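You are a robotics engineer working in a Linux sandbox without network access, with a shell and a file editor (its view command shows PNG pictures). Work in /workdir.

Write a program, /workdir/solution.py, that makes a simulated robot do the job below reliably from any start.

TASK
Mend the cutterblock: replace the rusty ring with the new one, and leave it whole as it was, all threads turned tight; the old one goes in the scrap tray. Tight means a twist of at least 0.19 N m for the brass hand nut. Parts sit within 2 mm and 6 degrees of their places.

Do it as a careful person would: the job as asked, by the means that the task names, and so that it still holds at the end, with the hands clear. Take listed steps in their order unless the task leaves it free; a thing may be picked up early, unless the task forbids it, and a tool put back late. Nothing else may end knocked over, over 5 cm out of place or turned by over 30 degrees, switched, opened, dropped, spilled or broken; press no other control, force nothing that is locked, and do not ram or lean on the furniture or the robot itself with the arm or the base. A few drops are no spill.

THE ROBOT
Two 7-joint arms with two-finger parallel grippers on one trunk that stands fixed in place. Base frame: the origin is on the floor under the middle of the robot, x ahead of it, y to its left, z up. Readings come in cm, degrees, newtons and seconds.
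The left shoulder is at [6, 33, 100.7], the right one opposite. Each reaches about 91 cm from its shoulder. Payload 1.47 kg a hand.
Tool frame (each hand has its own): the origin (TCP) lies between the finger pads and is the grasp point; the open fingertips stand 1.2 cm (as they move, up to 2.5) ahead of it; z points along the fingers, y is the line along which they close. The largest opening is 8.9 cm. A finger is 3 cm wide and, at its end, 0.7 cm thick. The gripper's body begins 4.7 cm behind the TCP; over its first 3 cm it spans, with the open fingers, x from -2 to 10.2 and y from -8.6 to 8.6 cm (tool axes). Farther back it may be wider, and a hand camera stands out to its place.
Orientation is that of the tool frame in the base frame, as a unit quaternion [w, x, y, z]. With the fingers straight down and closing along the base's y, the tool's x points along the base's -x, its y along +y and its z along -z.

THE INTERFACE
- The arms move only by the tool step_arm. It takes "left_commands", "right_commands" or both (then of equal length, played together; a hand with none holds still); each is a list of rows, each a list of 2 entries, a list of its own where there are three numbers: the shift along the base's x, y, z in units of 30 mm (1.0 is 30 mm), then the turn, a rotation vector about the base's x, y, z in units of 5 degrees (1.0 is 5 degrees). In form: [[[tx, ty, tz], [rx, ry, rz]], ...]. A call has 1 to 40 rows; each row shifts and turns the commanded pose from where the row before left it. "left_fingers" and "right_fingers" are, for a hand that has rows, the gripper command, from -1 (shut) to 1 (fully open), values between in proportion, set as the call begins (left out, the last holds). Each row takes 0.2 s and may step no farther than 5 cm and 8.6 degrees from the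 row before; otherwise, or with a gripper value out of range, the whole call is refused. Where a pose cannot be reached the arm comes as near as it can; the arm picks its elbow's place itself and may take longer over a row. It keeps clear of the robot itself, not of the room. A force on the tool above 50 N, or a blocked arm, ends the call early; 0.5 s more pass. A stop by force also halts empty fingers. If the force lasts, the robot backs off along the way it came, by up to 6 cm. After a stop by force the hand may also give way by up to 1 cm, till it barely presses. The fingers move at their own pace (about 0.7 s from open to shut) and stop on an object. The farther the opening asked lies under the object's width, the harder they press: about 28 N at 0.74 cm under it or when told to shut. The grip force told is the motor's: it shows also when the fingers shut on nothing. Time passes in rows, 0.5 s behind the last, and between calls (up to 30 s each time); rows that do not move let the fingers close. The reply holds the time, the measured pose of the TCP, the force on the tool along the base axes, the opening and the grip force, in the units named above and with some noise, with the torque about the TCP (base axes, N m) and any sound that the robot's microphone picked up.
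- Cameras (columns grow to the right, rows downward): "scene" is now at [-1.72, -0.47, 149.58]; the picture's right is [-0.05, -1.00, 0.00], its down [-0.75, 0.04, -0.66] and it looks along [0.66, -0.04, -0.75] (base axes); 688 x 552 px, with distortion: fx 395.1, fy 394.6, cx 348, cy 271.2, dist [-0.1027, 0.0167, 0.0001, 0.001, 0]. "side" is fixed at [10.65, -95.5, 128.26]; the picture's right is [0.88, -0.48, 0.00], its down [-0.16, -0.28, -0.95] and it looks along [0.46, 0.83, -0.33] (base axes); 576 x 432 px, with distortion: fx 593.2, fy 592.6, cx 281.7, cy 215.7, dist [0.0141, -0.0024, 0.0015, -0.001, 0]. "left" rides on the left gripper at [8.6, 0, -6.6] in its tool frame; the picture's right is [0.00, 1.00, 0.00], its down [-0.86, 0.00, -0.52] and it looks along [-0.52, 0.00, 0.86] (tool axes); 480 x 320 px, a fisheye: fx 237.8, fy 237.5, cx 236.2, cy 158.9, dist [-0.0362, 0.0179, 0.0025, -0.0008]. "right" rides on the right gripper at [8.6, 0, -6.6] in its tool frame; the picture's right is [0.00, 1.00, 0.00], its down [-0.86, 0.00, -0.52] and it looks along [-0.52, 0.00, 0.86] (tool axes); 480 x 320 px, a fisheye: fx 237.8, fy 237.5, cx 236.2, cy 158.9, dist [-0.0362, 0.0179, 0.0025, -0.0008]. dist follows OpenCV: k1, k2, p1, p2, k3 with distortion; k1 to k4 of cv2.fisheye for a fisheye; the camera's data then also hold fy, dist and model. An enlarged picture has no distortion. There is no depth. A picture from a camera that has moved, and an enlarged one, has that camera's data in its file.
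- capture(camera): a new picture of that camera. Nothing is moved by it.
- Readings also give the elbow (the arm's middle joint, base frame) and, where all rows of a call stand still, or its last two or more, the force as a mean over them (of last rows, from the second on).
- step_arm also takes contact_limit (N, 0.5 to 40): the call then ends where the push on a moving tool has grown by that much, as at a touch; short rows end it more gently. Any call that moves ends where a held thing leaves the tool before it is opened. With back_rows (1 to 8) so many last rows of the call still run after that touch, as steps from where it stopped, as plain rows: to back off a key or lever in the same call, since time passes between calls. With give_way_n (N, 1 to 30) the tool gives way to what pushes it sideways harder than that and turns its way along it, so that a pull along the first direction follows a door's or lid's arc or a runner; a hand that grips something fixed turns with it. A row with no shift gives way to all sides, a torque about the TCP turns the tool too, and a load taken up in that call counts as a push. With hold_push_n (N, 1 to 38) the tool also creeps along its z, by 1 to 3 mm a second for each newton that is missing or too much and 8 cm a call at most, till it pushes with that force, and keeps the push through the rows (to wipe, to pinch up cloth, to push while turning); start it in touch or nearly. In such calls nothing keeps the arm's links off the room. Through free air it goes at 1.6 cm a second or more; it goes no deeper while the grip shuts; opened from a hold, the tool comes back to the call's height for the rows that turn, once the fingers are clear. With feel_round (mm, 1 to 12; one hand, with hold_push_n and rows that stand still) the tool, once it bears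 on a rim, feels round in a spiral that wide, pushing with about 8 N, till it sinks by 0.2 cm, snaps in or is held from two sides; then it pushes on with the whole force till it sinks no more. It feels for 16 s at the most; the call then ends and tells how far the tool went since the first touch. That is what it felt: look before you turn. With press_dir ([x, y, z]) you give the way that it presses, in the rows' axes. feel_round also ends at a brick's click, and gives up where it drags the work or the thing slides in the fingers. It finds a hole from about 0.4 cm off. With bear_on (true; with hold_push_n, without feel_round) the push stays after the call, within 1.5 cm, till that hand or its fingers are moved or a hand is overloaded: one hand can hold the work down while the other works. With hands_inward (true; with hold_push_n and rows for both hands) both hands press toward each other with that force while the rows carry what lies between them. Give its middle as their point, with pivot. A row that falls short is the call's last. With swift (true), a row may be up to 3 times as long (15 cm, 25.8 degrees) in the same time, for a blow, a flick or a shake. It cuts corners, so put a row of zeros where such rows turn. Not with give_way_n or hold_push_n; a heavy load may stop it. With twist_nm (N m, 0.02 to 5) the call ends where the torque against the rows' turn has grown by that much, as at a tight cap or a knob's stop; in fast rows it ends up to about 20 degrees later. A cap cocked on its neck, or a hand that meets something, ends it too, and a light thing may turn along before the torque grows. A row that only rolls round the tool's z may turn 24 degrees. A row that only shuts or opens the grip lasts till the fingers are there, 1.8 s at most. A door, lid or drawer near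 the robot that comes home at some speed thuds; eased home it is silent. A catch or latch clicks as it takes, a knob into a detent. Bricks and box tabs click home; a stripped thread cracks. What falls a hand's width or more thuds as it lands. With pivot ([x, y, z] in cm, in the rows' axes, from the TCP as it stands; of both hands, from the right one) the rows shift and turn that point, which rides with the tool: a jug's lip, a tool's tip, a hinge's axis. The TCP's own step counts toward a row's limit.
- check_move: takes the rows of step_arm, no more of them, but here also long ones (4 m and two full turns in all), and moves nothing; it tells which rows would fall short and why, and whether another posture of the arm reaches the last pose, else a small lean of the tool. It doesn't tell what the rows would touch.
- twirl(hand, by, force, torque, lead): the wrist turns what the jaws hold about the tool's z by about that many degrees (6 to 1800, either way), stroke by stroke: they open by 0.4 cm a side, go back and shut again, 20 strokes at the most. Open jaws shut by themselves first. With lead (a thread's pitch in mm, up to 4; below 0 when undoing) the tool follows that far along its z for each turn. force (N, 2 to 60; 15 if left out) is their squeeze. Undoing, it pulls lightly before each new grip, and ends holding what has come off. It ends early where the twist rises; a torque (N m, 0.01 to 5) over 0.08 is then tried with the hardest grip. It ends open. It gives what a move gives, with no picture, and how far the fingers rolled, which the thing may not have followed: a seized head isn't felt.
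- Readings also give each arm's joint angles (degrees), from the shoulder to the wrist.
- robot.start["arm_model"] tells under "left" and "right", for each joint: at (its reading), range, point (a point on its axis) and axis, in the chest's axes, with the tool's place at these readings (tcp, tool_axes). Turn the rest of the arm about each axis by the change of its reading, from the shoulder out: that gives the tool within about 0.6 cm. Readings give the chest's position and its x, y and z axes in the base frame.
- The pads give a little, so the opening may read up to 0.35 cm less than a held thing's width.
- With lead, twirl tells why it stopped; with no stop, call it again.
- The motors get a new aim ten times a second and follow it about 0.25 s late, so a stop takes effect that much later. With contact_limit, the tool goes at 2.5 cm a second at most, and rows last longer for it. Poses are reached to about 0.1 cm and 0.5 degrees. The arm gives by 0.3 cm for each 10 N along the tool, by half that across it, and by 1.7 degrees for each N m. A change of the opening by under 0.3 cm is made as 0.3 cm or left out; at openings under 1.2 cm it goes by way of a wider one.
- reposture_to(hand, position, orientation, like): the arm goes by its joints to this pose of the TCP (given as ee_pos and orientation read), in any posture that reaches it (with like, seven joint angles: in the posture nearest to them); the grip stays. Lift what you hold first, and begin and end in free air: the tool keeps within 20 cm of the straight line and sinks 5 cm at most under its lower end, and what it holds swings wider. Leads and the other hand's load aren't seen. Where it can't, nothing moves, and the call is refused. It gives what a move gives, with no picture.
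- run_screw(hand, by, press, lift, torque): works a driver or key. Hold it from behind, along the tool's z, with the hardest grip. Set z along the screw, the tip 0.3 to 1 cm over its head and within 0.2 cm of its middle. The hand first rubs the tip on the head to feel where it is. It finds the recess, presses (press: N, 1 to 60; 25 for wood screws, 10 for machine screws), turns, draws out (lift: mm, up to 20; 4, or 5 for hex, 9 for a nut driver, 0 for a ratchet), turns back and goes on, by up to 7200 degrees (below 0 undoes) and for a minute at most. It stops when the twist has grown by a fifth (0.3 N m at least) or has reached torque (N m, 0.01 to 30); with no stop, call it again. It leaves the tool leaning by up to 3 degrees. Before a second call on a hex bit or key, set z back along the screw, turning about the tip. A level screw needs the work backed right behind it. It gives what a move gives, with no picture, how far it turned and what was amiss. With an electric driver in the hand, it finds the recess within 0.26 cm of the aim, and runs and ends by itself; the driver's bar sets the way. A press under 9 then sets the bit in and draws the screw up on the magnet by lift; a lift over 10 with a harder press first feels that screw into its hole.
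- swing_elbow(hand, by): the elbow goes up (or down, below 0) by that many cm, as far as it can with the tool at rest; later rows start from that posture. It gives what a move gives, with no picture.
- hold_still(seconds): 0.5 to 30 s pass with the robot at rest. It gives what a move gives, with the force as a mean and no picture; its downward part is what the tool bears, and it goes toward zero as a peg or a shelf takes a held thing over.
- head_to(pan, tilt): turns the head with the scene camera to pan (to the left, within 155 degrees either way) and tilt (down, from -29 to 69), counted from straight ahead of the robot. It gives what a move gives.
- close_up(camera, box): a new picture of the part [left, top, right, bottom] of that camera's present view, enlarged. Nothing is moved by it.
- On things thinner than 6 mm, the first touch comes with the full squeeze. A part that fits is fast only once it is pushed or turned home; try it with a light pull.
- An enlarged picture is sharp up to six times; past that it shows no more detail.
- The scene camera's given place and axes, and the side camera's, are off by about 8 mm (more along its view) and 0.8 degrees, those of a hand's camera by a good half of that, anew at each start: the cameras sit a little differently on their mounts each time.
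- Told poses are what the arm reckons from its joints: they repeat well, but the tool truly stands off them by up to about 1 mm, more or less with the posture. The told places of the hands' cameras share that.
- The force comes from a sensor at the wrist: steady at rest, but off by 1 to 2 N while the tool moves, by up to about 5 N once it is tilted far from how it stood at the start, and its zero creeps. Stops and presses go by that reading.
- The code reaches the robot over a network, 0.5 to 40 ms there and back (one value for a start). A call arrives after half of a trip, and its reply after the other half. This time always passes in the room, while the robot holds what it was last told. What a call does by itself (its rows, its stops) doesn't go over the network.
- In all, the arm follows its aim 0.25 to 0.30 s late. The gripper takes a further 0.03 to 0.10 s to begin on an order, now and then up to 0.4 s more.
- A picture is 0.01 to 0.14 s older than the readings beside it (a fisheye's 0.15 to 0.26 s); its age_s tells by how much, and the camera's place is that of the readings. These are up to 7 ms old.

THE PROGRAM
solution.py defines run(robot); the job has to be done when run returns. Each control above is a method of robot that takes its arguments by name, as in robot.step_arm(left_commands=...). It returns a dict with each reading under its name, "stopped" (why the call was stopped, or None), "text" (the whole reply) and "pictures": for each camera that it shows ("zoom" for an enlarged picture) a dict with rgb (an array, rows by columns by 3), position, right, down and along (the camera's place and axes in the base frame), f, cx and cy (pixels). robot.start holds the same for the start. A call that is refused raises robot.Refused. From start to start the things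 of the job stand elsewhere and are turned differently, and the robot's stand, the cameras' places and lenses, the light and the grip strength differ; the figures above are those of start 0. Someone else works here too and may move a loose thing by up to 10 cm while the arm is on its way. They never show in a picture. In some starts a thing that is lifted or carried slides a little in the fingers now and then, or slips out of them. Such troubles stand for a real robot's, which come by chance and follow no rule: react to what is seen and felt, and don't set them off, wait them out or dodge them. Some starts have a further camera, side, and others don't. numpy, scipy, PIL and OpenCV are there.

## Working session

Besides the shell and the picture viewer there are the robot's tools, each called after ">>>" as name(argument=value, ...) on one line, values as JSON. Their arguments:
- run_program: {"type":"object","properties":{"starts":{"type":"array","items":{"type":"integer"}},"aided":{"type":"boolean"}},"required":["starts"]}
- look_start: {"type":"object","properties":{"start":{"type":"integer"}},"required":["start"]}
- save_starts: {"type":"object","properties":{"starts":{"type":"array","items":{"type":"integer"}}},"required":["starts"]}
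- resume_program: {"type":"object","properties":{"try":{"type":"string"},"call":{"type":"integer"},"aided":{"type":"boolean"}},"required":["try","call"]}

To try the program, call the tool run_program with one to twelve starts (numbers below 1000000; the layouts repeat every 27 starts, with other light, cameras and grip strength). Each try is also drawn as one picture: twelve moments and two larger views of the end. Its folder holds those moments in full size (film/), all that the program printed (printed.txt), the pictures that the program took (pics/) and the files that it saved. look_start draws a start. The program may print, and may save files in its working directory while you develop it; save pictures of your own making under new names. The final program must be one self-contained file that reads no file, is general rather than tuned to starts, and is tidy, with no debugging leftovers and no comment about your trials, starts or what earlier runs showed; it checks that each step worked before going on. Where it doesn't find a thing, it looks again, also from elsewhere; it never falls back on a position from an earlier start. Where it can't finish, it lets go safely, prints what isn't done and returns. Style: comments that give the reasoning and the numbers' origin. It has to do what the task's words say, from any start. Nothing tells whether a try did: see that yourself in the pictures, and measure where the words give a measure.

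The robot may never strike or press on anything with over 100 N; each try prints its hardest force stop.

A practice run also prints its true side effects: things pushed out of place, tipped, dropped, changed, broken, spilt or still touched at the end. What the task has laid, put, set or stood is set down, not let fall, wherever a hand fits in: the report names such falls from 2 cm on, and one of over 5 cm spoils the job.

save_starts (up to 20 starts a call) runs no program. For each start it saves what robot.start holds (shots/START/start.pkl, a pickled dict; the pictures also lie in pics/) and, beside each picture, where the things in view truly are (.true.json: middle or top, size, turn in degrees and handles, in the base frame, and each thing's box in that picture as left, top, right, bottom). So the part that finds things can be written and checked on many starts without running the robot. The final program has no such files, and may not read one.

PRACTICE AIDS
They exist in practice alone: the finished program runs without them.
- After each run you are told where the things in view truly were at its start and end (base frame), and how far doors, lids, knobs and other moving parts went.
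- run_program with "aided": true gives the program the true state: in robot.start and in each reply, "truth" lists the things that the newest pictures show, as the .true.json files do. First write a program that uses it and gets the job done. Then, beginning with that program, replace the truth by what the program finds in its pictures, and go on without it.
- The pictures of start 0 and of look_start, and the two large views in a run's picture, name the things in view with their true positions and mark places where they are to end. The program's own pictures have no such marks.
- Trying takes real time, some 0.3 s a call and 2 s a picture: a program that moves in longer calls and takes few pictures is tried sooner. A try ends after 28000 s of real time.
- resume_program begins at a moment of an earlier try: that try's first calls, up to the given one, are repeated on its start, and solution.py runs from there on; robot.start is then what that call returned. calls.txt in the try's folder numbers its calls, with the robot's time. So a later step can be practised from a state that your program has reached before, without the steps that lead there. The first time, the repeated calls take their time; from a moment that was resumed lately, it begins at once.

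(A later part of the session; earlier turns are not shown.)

```bash
cd /workdir && cat src/a_geometry.py src/b_parts.py src/c_vision.py
```

```text
"""Mends a cutterblock: the rusty ring comes out and the new one goes in.

The block is a stack on an upright spindle: six cutter rings that lock to each
other by dogs and slots, a collar, a guide bearing and a brass hand nut.
The left arm does all of the work:

1. It finds the stand with the head's camera, then measures the nut from four
   sides and by touch, which also calibrates the hand's camera.
2. It unscrews the nut and lays the parts aside, down to the rusty ring.
3. It lays that ring in the scrap tray.
4. It puts on the new ring and then the other parts in their old order, each
   with its slot over the dogs beneath, and tightens the nut by torque.

Things are found by fitting models of their edges to the pictures. Each is
looked at again just before it is touched, since someone may have moved it, and
each step is checked by sight or by feel. A step that fails is taken up again
from whatever state a fresh look shows.

Lengths are in cm and angles in degrees, in the robot's base frame.
"""

from functools import partial
from itertools import islice

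import cv2
import numpy as np
from scipy import ndimage
from scipy.optimize import least_squares
from scipy.spatial.transform import Rotation

OUT, SIDE, UP = np.eye(3)


# ---------------------------------------------------------------- geometry

def unit(v):
    v = np.asarray(v, float)
    return v / (np.linalg.norm(v, axis=-1, keepdims=True) + 1e-12)


def from_rotvec(degrees):
    return cv2.Rodrigues(np.radians(np.asarray(degrees, float)))[0]


def rotvec(matrix):
    return np.degrees(cv2.Rodrigues(matrix)[0].ravel())


def turn(axis, degrees):
    return from_rotvec(unit(axis) * degrees)


def heading(degrees):
    a = np.radians(degrees)
    return np.stack([np.cos(a), np.sin(a), np.zeros_like(a)], -1)


def bearing_of(v):
    return float(np.degrees(np.arctan2(v[1], v[0])))


def wrap(degrees, period=360.0):
    return (degrees + period / 2) % period - period / 2


def angle_between(a, b):
    return float(np.degrees(np.arccos(np.clip(unit(a) @ unit(b), -1, 1))))


def swing(a, b):
    """The least rotation that takes direction a to b, as a rotation vector in degrees."""
    return unit(np.cross(a, b)) * angle_between(a, b)


def flat(v):
    return np.array([v[0], v[1], 0.0])


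def at_height(v, z):
    v = np.asarray(v, float)
    return np.concatenate([v[..., :2], np.full(v.shape[:-1] + (1,), z)], -1)


def apart(a, b):
    """Distance seen from above."""
    return np.hypot(a[..., 0] - b[..., 0], a[..., 1] - b[..., 1])


def lattice(*axes):
    return np.stack(np.meshgrid(*axes, indexing="ij"), -1).reshape(-1, len(axes))


def span(reach, step):
    n = int(round(reach / step))
    return np.arange(-n, n + 1) * step


class Pose:
    """A place p and the axes R (as columns) of a part or of the tool."""

    def __init__(self, p, R=None):
        self.p = np.array(p, float)
        self.R = np.eye(3) if R is None else np.array(R, float)

    def __matmul__(self, other):
        return Pose(self.p + self.R @ other.p, self.R @ other.R)

    def inverse(self):
        return Pose(-self.R.T @ self.p, self.R.T)

    def apply(self, points):
        return np.asarray(points) @ self.R.T + self.p

    def shifted(self, by):
        return Pose(self.p + by, self.R)

    def raised(self, by):
        return Pose(self.p + UP * by, self.R)

    def spun(self, degrees):
        """Turned about its own z."""
        return Pose(self.p, self.R @ turn(UP, degrees))

    def flipped(self):
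        return Pose(self.p, self.R @ turn(OUT, 180))

    def aligned(self, axis):
        """Tilted the least way till its z lies along the axis."""
        return Pose(self.p, from_rotvec(swing(self.axis, axis)) @ self.R)

    def angle_to(self, other):
        return float(np.linalg.norm(rotvec(other.R @ self.R.T)))

    @property
    def axis(self):
        return self.R[:, 2]

    @property
    def yaw(self):
        return bearing_of(self.R[:, 0])

    @property
    def tilt(self):
        return angle_between(self.axis, UP)


def level(p, yaw=0.0):
    return Pose(p, turn(UP, yaw))


# ---------------------------------------------------------------- the parts
# Sizes (cm, degrees) were measured on enlarged pictures and with the jaws.

DOG_HEIGHT = 0.4        # two dogs on each ring engage a slot under the next part
DOG_PLAY = 0.5          # degrees that the stack can be twisted either way for each cm of its height
SLOT_ANGLE = -20.0      # a ring's slot against its own dogs: this makes the spiral
NUT_TOP = 15.0          # heights over the bench: the tight nut's top,
SPINDLE_TOP = 14.4      # the spindle's tip,
SPINDLE_SHOULDER = 13.0     # the end of its thread
PLATE_TOP = 1.2         # and the stand's square plate
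PLATE_HALF = 6.5
PITCH = 0.2             # a right-hand thread,
THREAD = 1.1            # on which the nut travels this far
TRAY_HALF = np.array([6.5, 5.5])
TRAY_TOP, TRAY_FLOOR, TRAY_WALL = 2.5, 0.4, 0.3
BORE = 1.03             # radius, in the rings and the collar
SLOT_HALF = 0.33        # half the slot's width


class Edges:
    """The edges that a camera can see on a thing, as points in the thing's own frame.

    Each row holds a point, its tangent, the normals of the two faces that meet there,
    its weight, and whether it shows only when both faces are seen (else one will do).
    """

    def __init__(self):
        self.rows = np.zeros((0, 14))

    def add(self, points, tangents, first, second, weight, both=False):
        n = len(points)
        columns = [np.broadcast_to(c, (n, 3)) for c in (points, unit(tangents), first, second)]
        self.rows = np.vstack([self.rows, np.hstack(columns + [np.full((n, 2), (weight, both))])])

    def arc(self, radius, z, start=0.0, end=360.0, centre=(0, 0, 0), rim=False, weight=1.0, gap=0.16):
        """An arc on the face at z; a rim also shows from the side."""
        n = max(2, int(np.radians(end - start) * radius / gap))
        a = start + (np.arange(n) + 0.5) / n * (end - start)
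        face = UP * np.sign(z)
        self.add(np.add(centre, heading(a) * radius + UP * z), heading(a + 90), face,
                 heading(a) if rim else face, weight)

    def line(self, a, b, angle, first, second=None, weight=1.0, both=False):
        """A straight edge from a to b, the whole turned by angle about z."""
        R = turn(UP, angle)
        a, b = R @ a, R @ b
        n = max(2, int(np.linalg.norm(b - a) / 0.14))
        s = ((np.arange(n) + 0.5) / n)[:, None]
        self.add(a + s * (b - a), b - a, R @ first, R @ (first if second is None else second), weight, both)


class Disc(Edges):
    """A disc with a bore. The origin is in the middle of its body, z points to its top face."""

    def __init__(self, radius, height, period, circles, foot=0.0, crest=0.0):
        super().__init__()
        self.radius, self.half = radius, height / 2
        self.period = period                # the turn after which it looks the same; 0 if round
        self.below = self.half + foot       # from the origin to its lowest point
        self.above = self.half + crest      # and to its highest
        self.best_hold = (0, 360, 0)        # see awkward
        self.marks = self                   # the edges that tell its turn
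        self.rough = Edges()                # the round edges alone: they fit at any turn
        for z in (self.half, -self.half):
            self.rough.arc(radius - 0.02, z, rim=True, gap=0.48)
            for r in circles:
                self.rough.arc(r, z if z > 0 else -self.below, weight=2.0, gap=0.48)

    def awkward(self, yaw):
        """A cost for taking it with the hand's camera at that angle from its x axis."""
        angle, period, cost = self.best_hold
        return cost * abs(wrap(yaw - angle, period)) / (period / 2)


def ring_shape():
    s = Disc(2.9, 1.4, 180, [BORE], crest=DOG_HEIGHT)
    h = s.half
    for z in (h, -h):
        s.arc(BORE, z)
    for a in range(0, 360, 90):
        # Round the rim: a square cutter, its chip gullet, then plain rim, into which the slot opens.
        cutter, w, back, front = a + 24.5, 0.62, 2.62, 2.83
        for z in (h, -h):
            s.arc(s.radius, z, a + 55, a + 102 if z > 0 or a % 180 == 0 else a + 62, rim=True)
            s.arc(0.4, z, a + 151, a + 301, heading(a + 46) * 2.92)
            s.line([back, -w, z], [back, w, z], cutter, UP * np.sign(z))
            s.line([front, -w, w * np.sign(z)], [front, w, w * np.sign(z)], cutter, OUT)
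        for y in (-w, w):
            s.line([front, y, -w], [front, y, w], cutter, OUT)
    for a in (0, 180):
        near, far, w, top = 1.3, 2.3, 0.29, s.above        # a dog
        for x, n in ((near, -OUT), (far, OUT)):
            for z in (top, h):
                s.line([x, -w, z], [x, w, z], a, n, UP, both=True)
        for y, n in ((-w, -SIDE), (w, SIDE)):
            s.line([near, y, top], [far, y, top], a, UP)
            s.line([near, y, h], [far, y, h], a, n, UP, both=True)
        w, roof = SLOT_HALF, DOG_HEIGHT - h
        mouth = np.sqrt(s.radius ** 2 - w * w)
        s.line([mouth, -w, roof], [mouth, w, roof], a + SLOT_ANGLE, OUT)
        for y in (-w, w):
            s.line([mouth, y, -h], [mouth, y, roof], a + SLOT_ANGLE, OUT)
            s.line([BORE, y, -h], [mouth, y, -h], a + SLOT_ANGLE, -UP)
    s.best_hold = (-10, 90, 4)          # the jaws on plain rim, off the cutters
    return s


def collar_shape():
    s = Disc(2.5, 1.2, 180, [BORE])
    for z in (s.half, -s.half):
        s.arc(s.radius, z, rim=True)
        s.arc(BORE, z)
    # Only the slot tells its turn, and on the black steel that shows plainly only from below.
    s.marks = Edges()
    for a, y in lattice([0, 180], [-SLOT_HALF, SLOT_HALF]):
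        s.marks.line([BORE, y, -s.half], [s.radius - 0.05, y, -s.half], a, -UP, weight=2.0)
    s.rows = np.vstack([s.rows, s.marks.rows])
    return s


def bearing_shape():
    seal = [1.455, 1.99]                # the radii of its red seal
    s = Disc(2.33, 1.4, 0, seal)
    for z in (s.half, -s.half):
        s.arc(s.radius, z, rim=True, weight=0.3)    # rounded and mirror-bright: vague edges
        s.arc(1.07, z, weight=0.3)
        for r in seal:
            s.arc(r, z)
    return s


def nut_shape():
    bore = 0.835
    s = Disc(2.1, 1.2, 30, [bore], foot=0.5)
    s.arc(bore, s.half, weight=2.0)
    s.arc(bore, -s.below, weight=2.0)
    for a in range(0, 360, 30):         # twelve flutes
        for z in (s.half, -s.half):
            s.arc(s.radius, z, a + 8, a + 22, rim=True)
            s.arc(0.435, z, a + 140, a + 220, heading(a) * 2.39)
    return s


def box_shape(half, top):
    """The straight edges of a box with rounded corners; the origin is under its middle."""
    s = Edges()
    for a in range(0, 360, 90):
        x, y = half if a % 180 == 0 else half[::-1]
        s.line([x, 1 - y, top], [x, y - 1, top], a, UP, OUT)
        s.line([x, 1 - y, 0], [x, y - 1, 0], a, OUT)
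    s.rows = s.rows[::3]
    return s


RING, COLLAR, BEARING, NUT = ring_shape(), collar_shape(), bearing_shape(), nut_shape()
PLATE, TRAY = box_shape([PLATE_HALF] * 2, PLATE_TOP), box_shape(TRAY_HALF, TRAY_TOP)

# ---------------------------------------------------------------- pictures

BENCH, GREY, BRASS, RUST, RED, GLARE = range(6)


class View:
    """A picture together with its camera's pose (x right, y down, z along the view)."""

    def __init__(self, picture, correction=None):
        self.data = picture
        self.rgb = picture["rgb"]
        axes = np.column_stack([picture["right"], picture["down"], picture["along"]])
        self.told = Pose(picture["position"], Rotation.from_matrix(axes).as_matrix())
        self.correct(correction)
        self.focal = np.array([picture["f"], picture.get("fy", picture["f"])])
        self.centre = np.array([picture["cx"], picture["cy"]])
        # Logarithms make contrast independent of exposure and colour cast;
        # the 12 keeps the grain of black parts from counting as edges.
        self.log = np.log(self.rgb.astype(np.float32) + 12)
        self.slopes = {}
        self.bench_tone = np.zeros(3)
        self.free = np.pad(np.ones(np.array(self.rgb.shape[:2]) - 6, np.uint8), 3)     # the pixels that count

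    def correct(self, correction):
        self.camera = self.told if correction is None else self.told @ correction

    def project(self, points):
        q = (np.asarray(points, float) - self.camera.p) @ self.camera.R
        xy, z, k = q[..., :2], q[..., 2:], self.data.get("dist")
        if self.data.get("model") == "fisheye":
            r = np.linalg.norm(xy, axis=-1, keepdims=True) + 1e-9
            t = np.arctan2(r, z)
            s = t * t
            xy = xy / r * t * (1 + s * (k[0] + s * (k[1] + s * (k[2] + s * k[3]))))
        else:
            xy = xy / np.maximum(z, 1e-3)
            if k is not None:
                s = np.minimum((xy * xy).sum(-1, keepdims=True), 2.0)
                tangential = np.array([k[3], k[2]])
                xy = (xy * (1 + s * (k[0] + s * (k[1] + s * k[4])) + 2 * (xy @ tangential)[..., None])
                      + s * tangential)
        return xy * self.focal + self.centre

    def leave_out(self, points):
        """Leaves out the part of the picture that these points span, with 8 pixels to spare."""
        hull = cv2.convexHull(self.project(points).astype(np.int32))
        cv2.fillConvexPoly(self.free, hull, 0)
        cv2.polylines(self.free, [hull], True, 0, 16)

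    def contains(self, uv):
        pixel = np.clip(uv, 0, np.array(self.free.shape[::-1]) - 1).astype(int)
        return self.free[pixel[..., 1], pixel[..., 0]] > 0

    def shows(self, points):
        """Which points are in the picture, short of a fisheye's dark corners and of the fingers."""
        return self.contains(self.project(points)) & (unit(points - self.camera.p) @ self.camera.axis > 0.55)

    def pixels_per_cm(self, point):
        return self.focal[0] / np.linalg.norm(point - self.camera.p)

    @staticmethod
    def sample(image, uv):
        shape, flat_uv = uv.shape[:-1], uv.reshape(-1, 2).astype(np.float32)
        n = len(flat_uv)
        grid = np.pad(flat_uv, ((0, -n % 1024), (0, 0))).reshape(-1, 1024, 2)   # remap wants a 2-D map
        out = cv2.remap(image, grid, None, cv2.INTER_LINEAR, borderMode=cv2.BORDER_REPLICATE)
        return out.reshape(grid.shape[0] * 1024, -1)[:n].reshape(shape + image.shape[2:])

    def tones(self, blur):
        """Per pixel: brightness, redness and blueness, all as logarithms."""
        r, g, b = cv2.split(cv2.GaussianBlur(self.log, (0, 0), blur))
        return cv2.merge([(r + 2 * g + b) / 4, r - g, b - g])

    def tones_at(self, points):
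        return self.sample(self.tones(1.0), self.project(points))

    def learn_bench(self, points):
        """Takes the bench's tone from points of which most lie on it."""
        self.bench_tone = np.median(self.tones_at(points[self.shows(points)]), 0)

    def colours(self, points):
        """Names the colour at each point, judged against the green bench in the same light."""
        bright, red, blue = np.moveaxis(self.tones_at(points) - self.bench_tone, -1, 0)
        # Shadows and the stand's plate are darker and greener, but never redder.
        bench = (np.hypot(np.maximum(red, 0), blue) < 0.06) & (bright > -0.7) & (bright < 0.45)
        # Grey is 0.06 redder and 0.10 bluer than the bench. Seen from grey, the
        # tray and the bearing's seal lie at 8 degrees, rust at 30 and brass at 69.
        red, blue = red - 0.06, blue - 0.10
        hue = np.degrees(np.arctan2(-blue, red))
        grey = (np.hypot(red, blue) < 0.13) | (hue < -30) | (hue > 95)
        glare = self.sample(self.rgb, self.project(points)).min(-1) > 215     # bare metal mirrors the lamps
        return np.select([bench, glare, grey, hue > 50, hue > 17], [BENCH, GLARE, GREY, BRASS, RUST], RED)

    def slope(self, blur):
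        """The structure tensor (xx, xy, yy), scaled so that a step of 1 in tone gives 1."""
        blur = round(2 * blur) / 2
        if blur not in self.slopes:
            tones = self.tones(blur) * np.float32([1, 2, 1.5])   # hue steps are small but telling
            scale = np.sqrt(2 * np.pi * (blur * blur + 1)) / 8
            gx, gy = (cv2.Sobel(tones, cv2.CV_32F, i, 1 - i, scale=scale) for i in (1, 0))
            self.slopes[blur] = cv2.merge([(gx * gx).sum(2), (gx * gy).sum(2), (gy * gy).sum(2)])
        return self.slopes[blur]

    def edge_strength(self, uv, normal, blur):
        """How strongly the tone steps across the given normals, less its change along the edge."""
        t = self.sample(self.slope(blur), uv)
        nx, ny = normal[..., 0], normal[..., 1]
        across = np.maximum(t[..., 0] * nx * nx + 2 * t[..., 1] * nx * ny + t[..., 2] * ny * ny, 0)
        along = np.maximum(t[..., 0] + t[..., 2] - across, 0)
        return np.maximum(np.sqrt(across) - 1.5 * np.sqrt(along), 0)


def hidden_by(blockers, eye, points):
    """Which points lie behind one of the blockers, each (pose, radius, lowest z, highest z)."""
    hidden = np.zeros(points.shape[:-1], bool)
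    for pose, radius, low, high in blockers:
        a, b = pose.inverse().apply(eye), pose.inverse().apply(points)
        d = b - a
        dz = np.where(np.abs(d[..., 2]) < 1e-6, 1e-6, d[..., 2])
        t0, t1 = (low - a[2]) / dz, (high - a[2]) / dz
        t0, t1 = np.maximum(np.minimum(t0, t1), 0), np.minimum(np.maximum(t0, t1), 0.995)
        t = np.clip(-(d[..., :2] @ a[:2]) / ((d[..., :2] ** 2).sum(-1) + 1e-9), t0, t1)
        hidden |= (t0 < t1) & (np.linalg.norm(a[:2] + t[..., None] * d[..., :2], axis=-1) < radius)
    return hidden


def outline(view, shape, places, axes, blockers=(), stride=1):
    """For many poses of a shape: its edge points' pixels, normals and weights (0 if unseen)."""
    rows = shape.rows[::stride]
    points, tangents, first, second = (rows[:, i:i + 3] @ axes.transpose(0, 2, 1) for i in (0, 3, 6, 9))
    points = points + places[:, None]
    sight = unit(view.camera.p - points)
    first, second = (first * sight).sum(-1), (second * sight).sum(-1)
    facing = np.where(rows[:, 13] > 0, np.minimum(first, second), np.maximum(first, second))
    uv = view.project(points)
    along = unit(view.project(points + 0.02 * tangents) - uv)
    seen = view.contains(uv) & ~hidden_by(blockers, view.camera.p, points)
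    weight = rows[:, 12] * seen * np.clip((facing - 0.05) / 0.15, 0, 1)
    return uv, np.stack([-along[..., 1], along[..., 0]], -1), weight


def tally(view, shape, places, axes, blur_cm, blockers=(), stride=1):
    """For many poses: the weight of the shape's edges that the picture shows, and of all that it should."""
    hit, total = np.zeros(len(places)), np.zeros(len(places))
    blur = np.clip(blur_cm * view.pixels_per_cm(places[0]), 1, 8)
    for i in range(0, len(places), 1500):
        part = slice(i, i + 1500)
        uv, normal, weight = outline(view, shape, places[part], axes[part], blockers, stride)
        s = view.edge_strength(uv, normal, blur) ** 2
        hit[part] = (weight * s / (s + 0.07 ** 2)).sum(1)    # a step of 7 % counts half
        total[part] = weight.sum(1)
    return hit, total


def match(view, shape, places, axes, blur_cm, blockers=(), stride=1):
    """For many poses: the share (0 to 1) of the shape's visible edges that the picture shows."""
    hit, total = tally(view, shape, places, axes, blur_cm, blockers, stride)
    # A pose that shows only a few edges must not win on those few.
    return hit / np.maximum(total, 0.22 * shape.rows[::stride, 12].sum())


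def score(view, shape, pose, blockers=()):
    return float(match(view, shape, pose.p[None], pose.R[None], 0.02, blockers)[0])


def evidence(view, shape, places, axes, blur_cm, blockers=(), expected=0.5):
    """Edges found beyond the share expected. Unlike a share, it prefers the pose that explains more."""
    hit, total = tally(view, shape, places, axes, blur_cm, blockers)
    return hit - expected * total


def trace(view, shape, pose, reach_cm, blockers=()):
    """Looks for the true edge beside each model point; gives points, pixels, normals, weights."""
    uv, normal, weight = (a[0] for a in outline(view, shape, pose.p[None], pose.R[None], blockers))
    keep = weight > 0
    uv, normal, weight, points = uv[keep], normal[keep], weight[keep], shape.rows[keep, :3]
    if not keep.any():
        return points, uv, normal, weight
    scale = view.pixels_per_cm(pose.p)
    reach = max(2.5, reach_cm * scale)
    steps = np.linspace(-reach, reach, 25)
    s = view.edge_strength(uv[:, None] + steps[:, None] * normal[:, None], normal[:, None],
                           np.clip(0.02 * scale, 1, 3))
    # Of several edges the nearer is likelier, unless it is much fainter.
    peak = (s[:, 1:-1] >= s[:, :-2]) & (s[:, 1:-1] >= s[:, 2:])
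    merit = peak * s[:, 1:-1] / (s[:, 1:-1] + 0.1) * np.exp(-(steps[1:-1] / reach) ** 2)
    k, i = merit.argmax(1) + 1, np.arange(len(s))
    a, b, c = s[i, k - 1], s[i, k], s[i, k + 1]
    shift = steps[k] + (steps[1] - steps[0]) * np.clip((c - a) / (2 * (2 * b - a - c) + 1e-9), -1, 1)
    weight = weight * (merit.max(1) > 0) * b * b / (b * b + 0.07 ** 2)
    return points, uv + shift[:, None] * normal, normal, weight


def misfit(view, pose, traced):
    """Weighted distances (cm) of the model's edges from the traced ones."""
    points, uv, normal, weight = traced
    gap = ((view.project(pose.apply(points)) - uv) * normal).sum(1) / view.pixels_per_cm(pose.p)
    return gap, weight


def nudged(pose, x):
    """The pose shifted by x[:3] cm and turned by x[3:] degrees, both in its own axes."""
    return pose @ Pose(x[:3], from_rotvec(x[3:]))


def refine(view, shape, pose, doubt, blockers=(), reaches=(0.2, 0.12, 0.07, 0.05)):
    """Pulls a roughly right pose onto the edges.

    doubt holds the uncertainty of each of the part's six freedoms (cm and
    degrees, in its own axes); a 0 keeps that freedom fixed.
    """
    free = np.flatnonzero(np.array(doubt) > 0)
    doubt = np.array(doubt, float)[free]
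    for reach in reaches:
        traced = trace(view, shape, pose, reach, blockers)
        for _ in range(3):
            gap, weight = misfit(view, pose, traced)
            weight = weight / (1 + (gap / (reach / 3)) ** 2) ** 2
            J = np.column_stack([(misfit(view, nudged(pose, np.eye(6)[k] * 0.01), traced)[0] - gap) / 0.01
                                 for k in free])
            # An edge point is good to about 0.5 mm, given that neighbours err alike.
            x = np.zeros(6)
            x[free] = np.linalg.solve(J.T @ (J * weight[:, None]) + np.diag((0.05 / doubt) ** 2),
                                      -J.T @ (gap * weight))
            pose = nudged(pose, x)
    return pose
```

```bash
cd /workdir && cat src/d_finding.py src/e_bench.py src/f_arm.py
```

```text
# What is in doubt about a pose: x, y, z (cm), the two tilts and the turn (degrees).
ON_A_PLANE = (1, 1, 0, 0, 0, 5)
LEVEL = (1, 1, 1, 0, 0, 5)
ANYHOW = (1, 1, 1, 10, 10, 5)


def best_apart(places, merits, count, gap):
    """Indices of the best few places that lie at least the gap apart from each other."""
    merits, chosen = np.array(merits, float), []
    while len(chosen) < count and np.isfinite(merits).any():
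        chosen.append(int(merits.argmax()))
        merits[np.linalg.norm(places - places[chosen[-1]], axis=1) < gap] = -np.inf
    return chosen


def best_spin(view, shape, pose, blockers):
    """Tries every turn about the part's own axis, in steps that move its rim by under 1.5 mm.

    Where no mark is in sight, all turns tie and the given one stays. Little is expected of
    the marks: else a turn that hides a faint dog behind the spindle would beat the true one.
    """
    axes = np.array([pose.spun(a).R for a in np.arange(0, shape.period or 1, 3.0)])
    merits = evidence(view, shape.marks, np.tile(pose.p, (len(axes), 1)), axes, 0.05, blockers, expected=0.3)
    return Pose(pose.p, axes[merits.argmax()])


def best_shift(view, shape, pose, blockers):
    """Tries the places close by with all edges: the round ones alone may settle on a neighbouring rim."""
    places = pose.p + lattice(span(0.4, 0.08), span(0.4, 0.08), [0])
    merits = evidence(view, shape, places, np.tile(pose.R, (len(places), 1, 1)), 0.04, blockers)
    return Pose(places[merits.argmax()], pose.R)


def around(view, point, reach, heights=(0,)):
    """Places to try near a point.

    Other heights lie along the line of sight: they change the size of an
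    outline, not its place in the picture.
    """
    step = np.clip(reach / 10, 0.14, 0.3)
    sight = point - view.camera.p
    sideways = lattice(span(reach, step), span(reach, step), [0])
    return np.vstack([point + sideways + sight * h / sight[2] for h in heights]), step


def fit(view, shape, places, step, axes, doubt, blockers=(), either_face=False):
    """The best pose of a disc among the places (step apart) and axes, refined, and its score.

    Only the round edges count at first, so that the turn needn't be known.
    """
    places, axes = np.repeat(places, len(axes), 0), np.tile(axes, (len(places), 1, 1))
    merits = match(view, shape.rough, places, axes, 0.55 * step, blockers)
    found = []
    # Tilting a part by a radian counts like shifting it by 2 cm.
    for i in best_apart(np.hstack([places, 2 * axes[:, :, 2]]), merits, 3, 0.6):
        # Seen nearly along its axis, a disc that is free to tilt may settle on
        # the wrong rim, so it is also tried with its tilt held.
        for free in {doubt, doubt[:3] + (0, 0) + doubt[5:]}:
            rough = refine(view, shape.rough, Pose(places[i], axes[i]), free[:5] + (0,), blockers, (2 * step, step))
            for pose in (rough, rough.flipped())[:1 + either_face]:
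                pose = best_shift(view, shape, best_spin(view, shape, pose, blockers), blockers)
                found.append(refine(view, shape, pose, free, blockers))
    pose = max(found, key=lambda pose: evidence(view, shape, pose.p[None], pose.R[None], 0.02, blockers))
    # A ring's cutters repeat every 90 degrees, and its dogs tell the rest only once its place is exact.
    pose = best_spin(view, shape, best_shift(view, shape, pose, blockers), blockers)
    pose = refine(view, shape, pose, doubt, blockers, (0.07, 0.05))
    return pose, score(view, shape, pose, blockers)


def fit_box(view, shape, centre, reach, blockers=()):
    """The pose of a box that stands on the bench near the centre, and its score."""
    places = centre + lattice(span(reach, 0.4), span(reach, 0.4), [0])
    axes = np.array([turn(UP, a) for a in range(0, 180, 4)])
    places, axes = np.repeat(places, len(axes), 0), np.tile(axes, (len(places), 1, 1))
    i = match(view, shape, places, axes, 0.25, blockers, stride=2).argmax()
    pose = refine(view, shape, Pose(places[i], axes[i]), ON_A_PLANE, blockers, (0.5, 0.3, 0.2))
    return pose, score(view, shape, pose, blockers)


def calibrate(sightings, height=None):
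    """The hand camera's true place on its mount, from the nut seen from several sides.

    Each sighting is a view and the nut's pose as it appears in it. The mount
    is right when all of them agree on one nut. No view of a tool that points
    down tells the camera's height from the nut's; a felt height settles that.
    """
    yaw = sightings[0][1].yaw
    middle = np.mean([pose.p for _, pose in sightings], 0)
    traces = [trace(view, NUT, pose.spun(wrap(yaw - pose.yaw) - wrap(yaw - pose.yaw, NUT.period)), 0.07)
              for view, pose in sightings]

    def unpack(x):
        return Pose(x[:3], from_rotvec(x[3:6])), level(middle + x[6:9], yaw + x[9])

    def residuals(x):
        mount, nut = unpack(x)
        out = [x[:3] / 0.6, x[3:6] / 0.5]       # how far the mount is said to be off: cm, degrees
        if height is not None:
            out.append([(nut.p[2] - height) / 0.01])
        for (view, _), traced in zip(sightings, traces):
            view.correct(mount)
            gap, weight = misfit(view, nut, traced)
            out.append(gap * np.sqrt(weight) / 0.1)
        return np.concatenate(out)

    return unpack(least_squares(residuals, np.zeros(10)).x)


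# ---------------------------------------------------------------- the bench

CELL = 0.5              # a map of all that the working arm can reach, and a little more
XS, YS = np.arange(30, 115, CELL), np.arange(-50, 80, CELL)
CELLS = lattice(XS, YS, [0]).reshape(len(XS), len(YS), 3)


def cells(cm):
    return int(round(cm / CELL))


def cell_of(points):
    index = np.rint((points[..., :2] - CELLS[0, 0, :2]) / CELL).astype(int)
    return np.clip(index[..., 0], 0, len(XS) - 1), np.clip(index[..., 1], 0, len(YS) - 1)


def peaks(values, least):
    """The cells at which a map has its highest local maxima, best first."""
    top = (values == ndimage.maximum_filter(values, cells(4))) & (values > least)
    return CELLS[top][best_apart(CELLS[top], values[top], 12, 3)]


def wider_than(mask, cm):
    """The pieces of a mask in which a disc of that diameter fits."""
    core = ndimage.distance_transform_edt(mask) > cells(cm / 2)
    return ndimage.distance_transform_edt(~core) <= cells(cm / 2 + 1) if core.any() else core


class Part:
    """One piece of the cutterblock. Its pose is None while it is held or not found."""

    def __init__(self, name, shape, colours, pose=None):
        self.name, self.shape, self.colours, self.pose = name, shape, colours, pose
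        self.last_seen = None
        self.fell = False

    def has_just_fallen(self):
        """Tells of a slip, once. A part that fell into its place is taken up again and set down properly."""
        fell, self.fell = self.fell, False
        return fell

    @property
    def solid(self):
        return self.pose, self.shape.radius, -self.shape.below, self.shape.above

    def height_when_resting(self, axis):
        """How high the origin is over a flat support, with the part's z along the axis."""
        s, upright = self.shape, axis[2]
        rim = s.radius * np.sqrt(max(0.0, 1 - upright ** 2)) + s.half * abs(upright)
        return max(rim, s.below * upright, -s.above * upright)

    def shares(self, view, pose):
        """How much of the face that the view shows has each colour.

        At 1.7 cm from the axis lies the bearing's seal, and plain metal on the others.
        """
        face = np.sign(pose.axis @ (view.camera.p - pose.p)) * self.shape.half
        found = view.colours(pose.apply(heading(np.arange(0, 360, 10.0)) * 1.7 + UP * face))
        return np.bincount(found, minlength=6) / len(found)

    def has_its_colour(self, view, pose):
        return self.shares(view, pose)[list(self.colours)].sum() > 0.4


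class Bench:
    """What is known of the bench and of the things on it."""

    def __init__(self):
        self.z = 74.0           # a usual bench; its true height follows from touching the nut
        self.stand = None       # the spindle's foot, at bench height, turned like its plate
        self.base = None        # the uppermost part on the spindle that is not being worked on
        self.tray = None
        self.parts = []         # the parts that are not beneath the base
        self.bare = np.zeros(CELLS.shape[:2], bool)
        self.to_tall = np.full(CELLS.shape[:2], np.inf)     # how far each cell is from what may be tall

    def column(self):
        """The stack up to the base part, and the spindle, as things that hide others."""
        top = self.base.pose.p[2] + self.base.shape.half - self.z
        return [(self.stand, RING.radius, 0, top), (self.stand, 0.95, 0, SPINDLE_TOP)]

    def spindle(self):
        return [(self.stand, 0.9, 0, SPINDLE_SHOULDER), (self.stand, 0.65, 0, SPINDLE_TOP)]

    def lying(self, without=None):
        return [part for part in self.parts if part.pose is not None and part is not without]

    def note(self, view):
        """Brings the map up to date from a wide view."""
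        points = at_height(CELLS, self.z)
        solids = self.column() + [part.solid for part in self.lying()]
        widened = [(pose, radius + 0.8, low, high + 0.8) for pose, radius, low, high in solids]
        seen = view.shows(points) & ~hidden_by(widened, view.camera.p, points)
        bare = ndimage.median_filter(view.colours(points) == BENCH, 3)
        self.bare = np.where(seen, bare, self.bare)
        # Whatever covers 16 cm of bench across and is none of the job's things
        # may be tall: the leaflet on its easel, other kit, or a corner never seen.
        covered = ~self.bare & np.maximum.accumulate(self.top_mask(), 0)
        if self.tray is not None:
            covered &= self.outside_tray(points) > 1
        tall = covered & wider_than(covered, 16)
        self.to_tall = ndimage.distance_transform_edt(~tall) * CELL if tall.any() else np.full(tall.shape, np.inf)

    def top_mask(self):
        """The bare cells that hang together: green specks on the leaflet or the floor are left out."""
        labels, _ = ndimage.label(ndimage.binary_opening(self.bare, iterations=cells(1)))
        sizes = np.bincount(labels.ravel())
        return (labels > 0) & (sizes[labels] > cells(12) ** 2)

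    def outside_tray(self, points):
        """How far the points are outside the tray's outer wall; below 0 inside."""
        return (np.abs(self.tray.inverse().apply(points)[..., :2]) - TRAY_HALF).max(-1)

    def height_under(self, points, margin, without=None):
        """The top of whatever stands under each point, with all things widened by the margin."""
        things = [(self.to_tall[cell_of(points)], self.z + 35)]
        if self.stand is not None:
            off_plate = np.abs(self.stand.inverse().apply(points)[:, :2]).max(1) - PLATE_HALF
            things += [(off_plate, self.z + PLATE_TOP)]
            things += [(apart(points, self.stand.p) - radius, self.z + top) for _, radius, _, top in self.column()]
        things += [(apart(points, part.pose.p) - part.shape.radius,
                    part.pose.p[2] + part.height_when_resting(-part.pose.axis)) for part in self.lying(without)]
        if self.tray is not None:
            outside = self.outside_tray(points)
            things += [(outside, self.z + TRAY_FLOOR), (np.abs(outside + TRAY_WALL) - TRAY_WALL, self.z + TRAY_TOP)]
        return np.max([np.where(distance < margin, top, self.z) for distance, top in things], 0)

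    def room(self):
        """For each cell, how far it is to the nearest thing or to the bench's edge."""
        room = ndimage.distance_transform_edt(self.top_mask()) * CELL
        room = np.minimum(room, apart(CELLS, self.stand.p) - PLATE_HALF * 1.42)
        for part in self.lying():
            room = np.minimum(room, apart(CELLS, part.pose.p) - part.shape.radius)
        return room if self.tray is None else np.minimum(room, self.outside_tray(CELLS))

    def likely_stands(self, view):
        """Places with a brass disc on a grey column on a green plate, all full size, best first."""
        points = at_height(CELLS, self.z)

        def share(offsets, kind):
            return (view.colours(points[:, :, None] + offsets) == kind).mean(-1)

        circle = heading(np.arange(0, 360, 45.0))
        across = unit(np.cross(view.camera.axis, UP))
        nut = np.vstack([circle * 1.6 + UP * NUT_TOP, circle * 1.6 + UP * (NUT_TOP - 1)])
        beside_nut = lattice([-3.5, 3.5], [NUT_TOP - 1, NUT_TOP]) @ [across, UP]
        column = lattice([-2, 0, 2], [3, 5, 7, 9]) @ [across, UP]
        beside_column = lattice([-4.5, 4.5], [-2, 1, 4]) @ [across, UP]
        merit = ((share(nut, BRASS) - share(beside_nut, BRASS)) * view.shows(points)
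                 * np.maximum(share(column, GREY) + share(beside_column, BENCH) - 1, 0))
        return at_height(peaks(ndimage.gaussian_filter(merit, 1), 0.15), self.z)

    def likely_trays(self, view):
        """The middles of red patches of about the tray's size."""
        points = at_height(CELLS, self.z + TRAY_TOP / 2)
        red = (view.colours(points) == RED) & view.shows(points)
        return at_height(peaks(ndimage.gaussian_filter(red.astype(float), cells(4.5)), 0.3), self.z)

    def likely_parts(self, view):
        """The middles of patches of a part's size that are neither bench nor tray nor the stack."""
        points = at_height(CELLS, self.z + 1.2)
        widened = [(pose, radius + 0.3, low, high + 0.3) for pose, radius, low, high in self.column()]
        found = view.colours(points)
        odd = (found != BENCH) & view.shows(points) & ~hidden_by(widened, view.camera.p, points)
        if self.tray is not None:
            odd &= (found != RED) | (self.outside_tray(points) > 2)
        large = wider_than(odd, 8)
        # A flat part gives 0.55 or more here, one on its edge about 0.35, the corner of a large thing less.
        merit = (ndimage.gaussian_filter((odd & ~large) * 1.0, cells(1.5))
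                 - ndimage.gaussian_filter(large * 1.0, cells(3)))
        on_bench = ndimage.distance_transform_edt(~self.top_mask()) * CELL < 8
        return at_height(peaks(merit * on_bench, 0.25), self.z + 1.2)

# ---------------------------------------------------------------- the arm

DOWN = np.diag([-1.0, 1.0, -1.0])       # fingers straight down, closing along y
FULLY_OPEN = 8.9
# The winding is the wrist's roll, counted from where the hand camera is nearest
# to the shoulder. The last joint's ends lie near 0 and 360, give or take 30 with the elbow.
WINDINGS = (40.0, 320.0)


class Trouble(Exception):
    """A step didn't work, but may after a fresh look."""


class Stuck(Exception):
    """There is no way on."""


def tips_ahead(opening):
    """How far the fingertips stand ahead of the TCP: they swing forward as they close."""
    return float(np.interp(opening, [0, 2, 4, 4.6, 5.4, 6.5, 7.5, 8.9],
                           [2.45, 2.54, 2.42, 2.36, 2.26, 2.02, 1.76, 1.23]))


def hand_points(opening, tips):
    """Points all over the hand, in its tool frame; close together on the fingers."""
    width = np.linspace(-1.5, 1.5, 7)
    # A finger's thickness grows from its tip back to the knuckle.
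    finger = [(tips, 0.7), (tips - 0.6, 0.75), (tips - 1.2, 0.8), (tips - 2, 0.9), (-2, 1.1),
              (-3.5, 1.4), (-5, 1.9), (-8.5, 4.6)]
    points = [lattice(width, [side * opening / 2, side * (opening / 2 + thick)], [z])
              for z, thick in finger for side in (-1, 1)]
    body = np.linspace(-5.2, 5.2, 7)
    points += [lattice([-2.2, 0, 2.2], body, [-4.7]), lattice([-3.8, 3.8], body, [-9, -12, -15]),
               lattice([-5.5], [-2.5, 0, 2.5], [-8, -13]),
               lattice([5, 7, 9, 10.8], [-2, 0, 2], [-5.5, -11])]       # the camera and its bracket
    return np.vstack(points)


class Arm:
    """One arm. Every move starts from the measured pose, so no errors add up."""

    def __init__(self, robot, side):
        self.robot, self.side = robot, side
        start = robot.start
        first_joint = start["arm_model"][side]["point"][0]
        self.shoulder = start["chest position"] + np.dot(first_joint, start["chest axes"])
        self.read(start)

    def read(self, reply):
        w, x, y, z = reply[self.side + "_orientation"]
        self.pose = Pose(reply[self.side + "_ee_pos"], Rotation.from_quat([x, y, z, w]).as_matrix())
        self.torque = np.array(reply[self.side + "_wrist_torque"])
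        self.width = reply[self.side + "_gripper_width"]
        self.stopped = reply["stopped"]
        self.winding = self.stance(self.pose)[6]

    def azimuth(self, point):
        return bearing_of(point - self.shoulder)

    def stance(self, pose):
        """A pose as place, lean (rotation vector) and winding: going straight in these spares the wrist."""
        lean = swing(-UP, pose.axis)
        yaw = bearing_of(from_rotvec(-lean) @ -pose.R[:, 0])
        return np.r_[pose.p, lean, (yaw - self.azimuth(pose.p)) % 360]

    def posed(self, p, winding, lean=(0, 0, 0)):
        return Pose(p, from_rotvec(lean) @ turn(UP, self.azimuth(p) + winding) @ DOWN)

    def wrist(self, pose):
        """The wrist's centre: by the arm model 24.7 cm behind the TCP and 7.6 toward the shoulder."""
        inward = flat(self.shoulder - pose.p)
        return pose.p - 24.7 * pose.axis + 7.6 * unit(inward - (inward @ pose.axis) * pose.axis)

    def reaches(self, pose, spare=0.6):
        """By the arm model, the stretched arm has its wrist 64.9 cm from the shoulder."""
        return np.linalg.norm(self.wrist(pose) - self.shoulder) < 64.9 - spare

    def underside(self, pose):
        """Points under the wrist and the forearm (6 cm in radius), the arm taken as stretched."""
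        wrist = self.wrist(pose)
        spine = [pose.p - 20 * pose.axis] + [wrist + unit(self.shoulder - wrist) * d for d in (0, 7, 14)]
        bowl = np.vstack([heading(np.arange(0, 360, 60.0)) * 5 - UP * 3.5, -UP * 6])
        return (np.array(spine)[:, None] + bowl).reshape(-1, 3)

    def between(self, start, end, step=3.5, degrees=8.0):
        """Poses from start (left out) to end, at most step and degrees apart."""
        a, b = self.stance(start), self.stance(end)
        count = max(1, int(np.ceil(np.linalg.norm(end.p - start.p) / step)))
        while True:
            stances = np.linspace(a, b, count + 1)
            poses = [self.posed(s[:3], s[6], s[3:6]) for s in stances]
            widest = max(p.angle_to(q) for p, q in zip(poses, poses[1:]))
            if widest <= degrees and abs(b[6] - a[6]) / count < 90:
                return poses[1:]
            count = max(count + 1, int(np.ceil(count * widest / degrees)))

    @staticmethod
    def rows(poses):
        return [[list((b.p - a.p) / 3), list(rotvec(b.R @ a.R.T) / 5)] for a, b in zip(poses, poses[1:])]

    def play(self, poses, opening=None, **options):
        """Runs the tool through the poses, one in each row; False if something stopped it."""
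        rows = self.rows([self.pose] + poses)
        if opening is not None:
            options[self.side + "_fingers"] = float(np.clip(2 * opening / FULLY_OPEN - 1, -1, 1))
        for i in range(0, len(rows), 40):
            self.read(self.robot.step_arm(**{self.side + "_commands": rows[i:i + 40]}, **options))
            if self.stopped:
                return False
        return True

    def could_play(self, poses):
        """Asks the robot whether it can follow these poses; they may lie far apart."""
        rows = self.rows([self.pose] + poses)
        return "would fall short" not in " ".join(self.robot.check_move(**{self.side + "_commands": rows}))

    def go(self, *corners, opening=None, step=3.5):
        """A move through free air; a still row at each corner keeps the arm from cutting it."""
        poses = [self.pose]
        for corner in corners:
            poses += self.between(poses[-1], corner, step) + [corner]
        if not self.play(poses[1:], opening):
            raise Trouble("a move was stopped: " + self.stopped)
        if np.linalg.norm(self.pose.p - corners[-1].p) > 0.8 or self.pose.angle_to(corners[-1]) > 3:
            raise Trouble("the arm fell short")

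    def feel(self, end, step=0.12, limit=5.0):
        """Moves till the tool meets something; True if it did. Short rows make a gentle touch."""
        return not self.play(self.between(self.pose, end, step), contact_limit=limit)

    def roll(self, degrees, rate=24.0, rise=0.0, **options):
        """Rolls a tool that points down, anticlockwise from above; False if something stopped it."""
        count = int(np.ceil(abs(degrees) / rate))
        shares = np.arange(1, count + 1) / count
        return self.play([self.pose.spun(-degrees * s).raised(rise * s) for s in shares], **options)

    def grip(self, opening):
        self.play([self.pose], opening)

    def rest(self):
        self.read(self.robot.hold_still(seconds=0.5))


class Eye:
    """The camera on the working hand."""

    def __init__(self, robot, arm):
        self.robot, self.arm = robot, arm
        self.lens = View(robot.start["pictures"][arm.side])
        self.on_tool = arm.pose.inverse() @ self.lens.told
        self.mount = Pose(np.zeros(3))      # how its true place differs from the told one
        self.bench_tone = np.zeros(3)

    def camera(self, tool):
        return tool @ self.on_tool @ self.mount

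    def aim(self):
        """Lets the arm come to rest: a picture is up to 0.26 s older than its readings."""
        self.arm.rest()
        self.lens.camera = self.camera(self.arm.pose)

    def wide(self, bench, hand):
        """The whole picture, less the hand's points; it also brings the bench's map up to date."""
        self.aim()
        view = View(self.robot.capture(camera=self.arm.side)["pictures"][self.arm.side], self.mount)
        palm = lattice([4], [-9, 9], [-3.5, -5.5])      # it fills the picture's lower edge
        view.leave_out(self.arm.pose.apply(np.vstack([hand[hand[:, 2] > -4], palm])))
        view.learn_bench(at_height(CELLS, bench.z)[bench.top_mask()])
        self.bench_tone = view.bench_tone
        bench.note(view)
        return view

    def close(self, points, margin):
        """An enlarged picture of the points with margin cm round them."""
        self.aim()
        height, width = self.lens.rgb.shape[:2]
        across = self.lens.camera.R.T[:2]
        uv = self.lens.project(np.reshape(points, (-1, 1, 3)) + margin * np.vstack([across, -across]))
        low, high = uv.min((0, 1)), uv.max((0, 1))
        half = np.clip((high - low).max() / 2, width / 12, height / 2)     # sharp up to six times
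        middle = np.clip((low + high) / 2, half, [width - half, height - half])
        box = [float(v) for v in (*(middle - half), *(middle + half))]
        view = View(self.robot.close_up(camera=self.arm.side, box=box)["pictures"]["zoom"], self.mount)
        view.bench_tone = self.bench_tone
        return view
```

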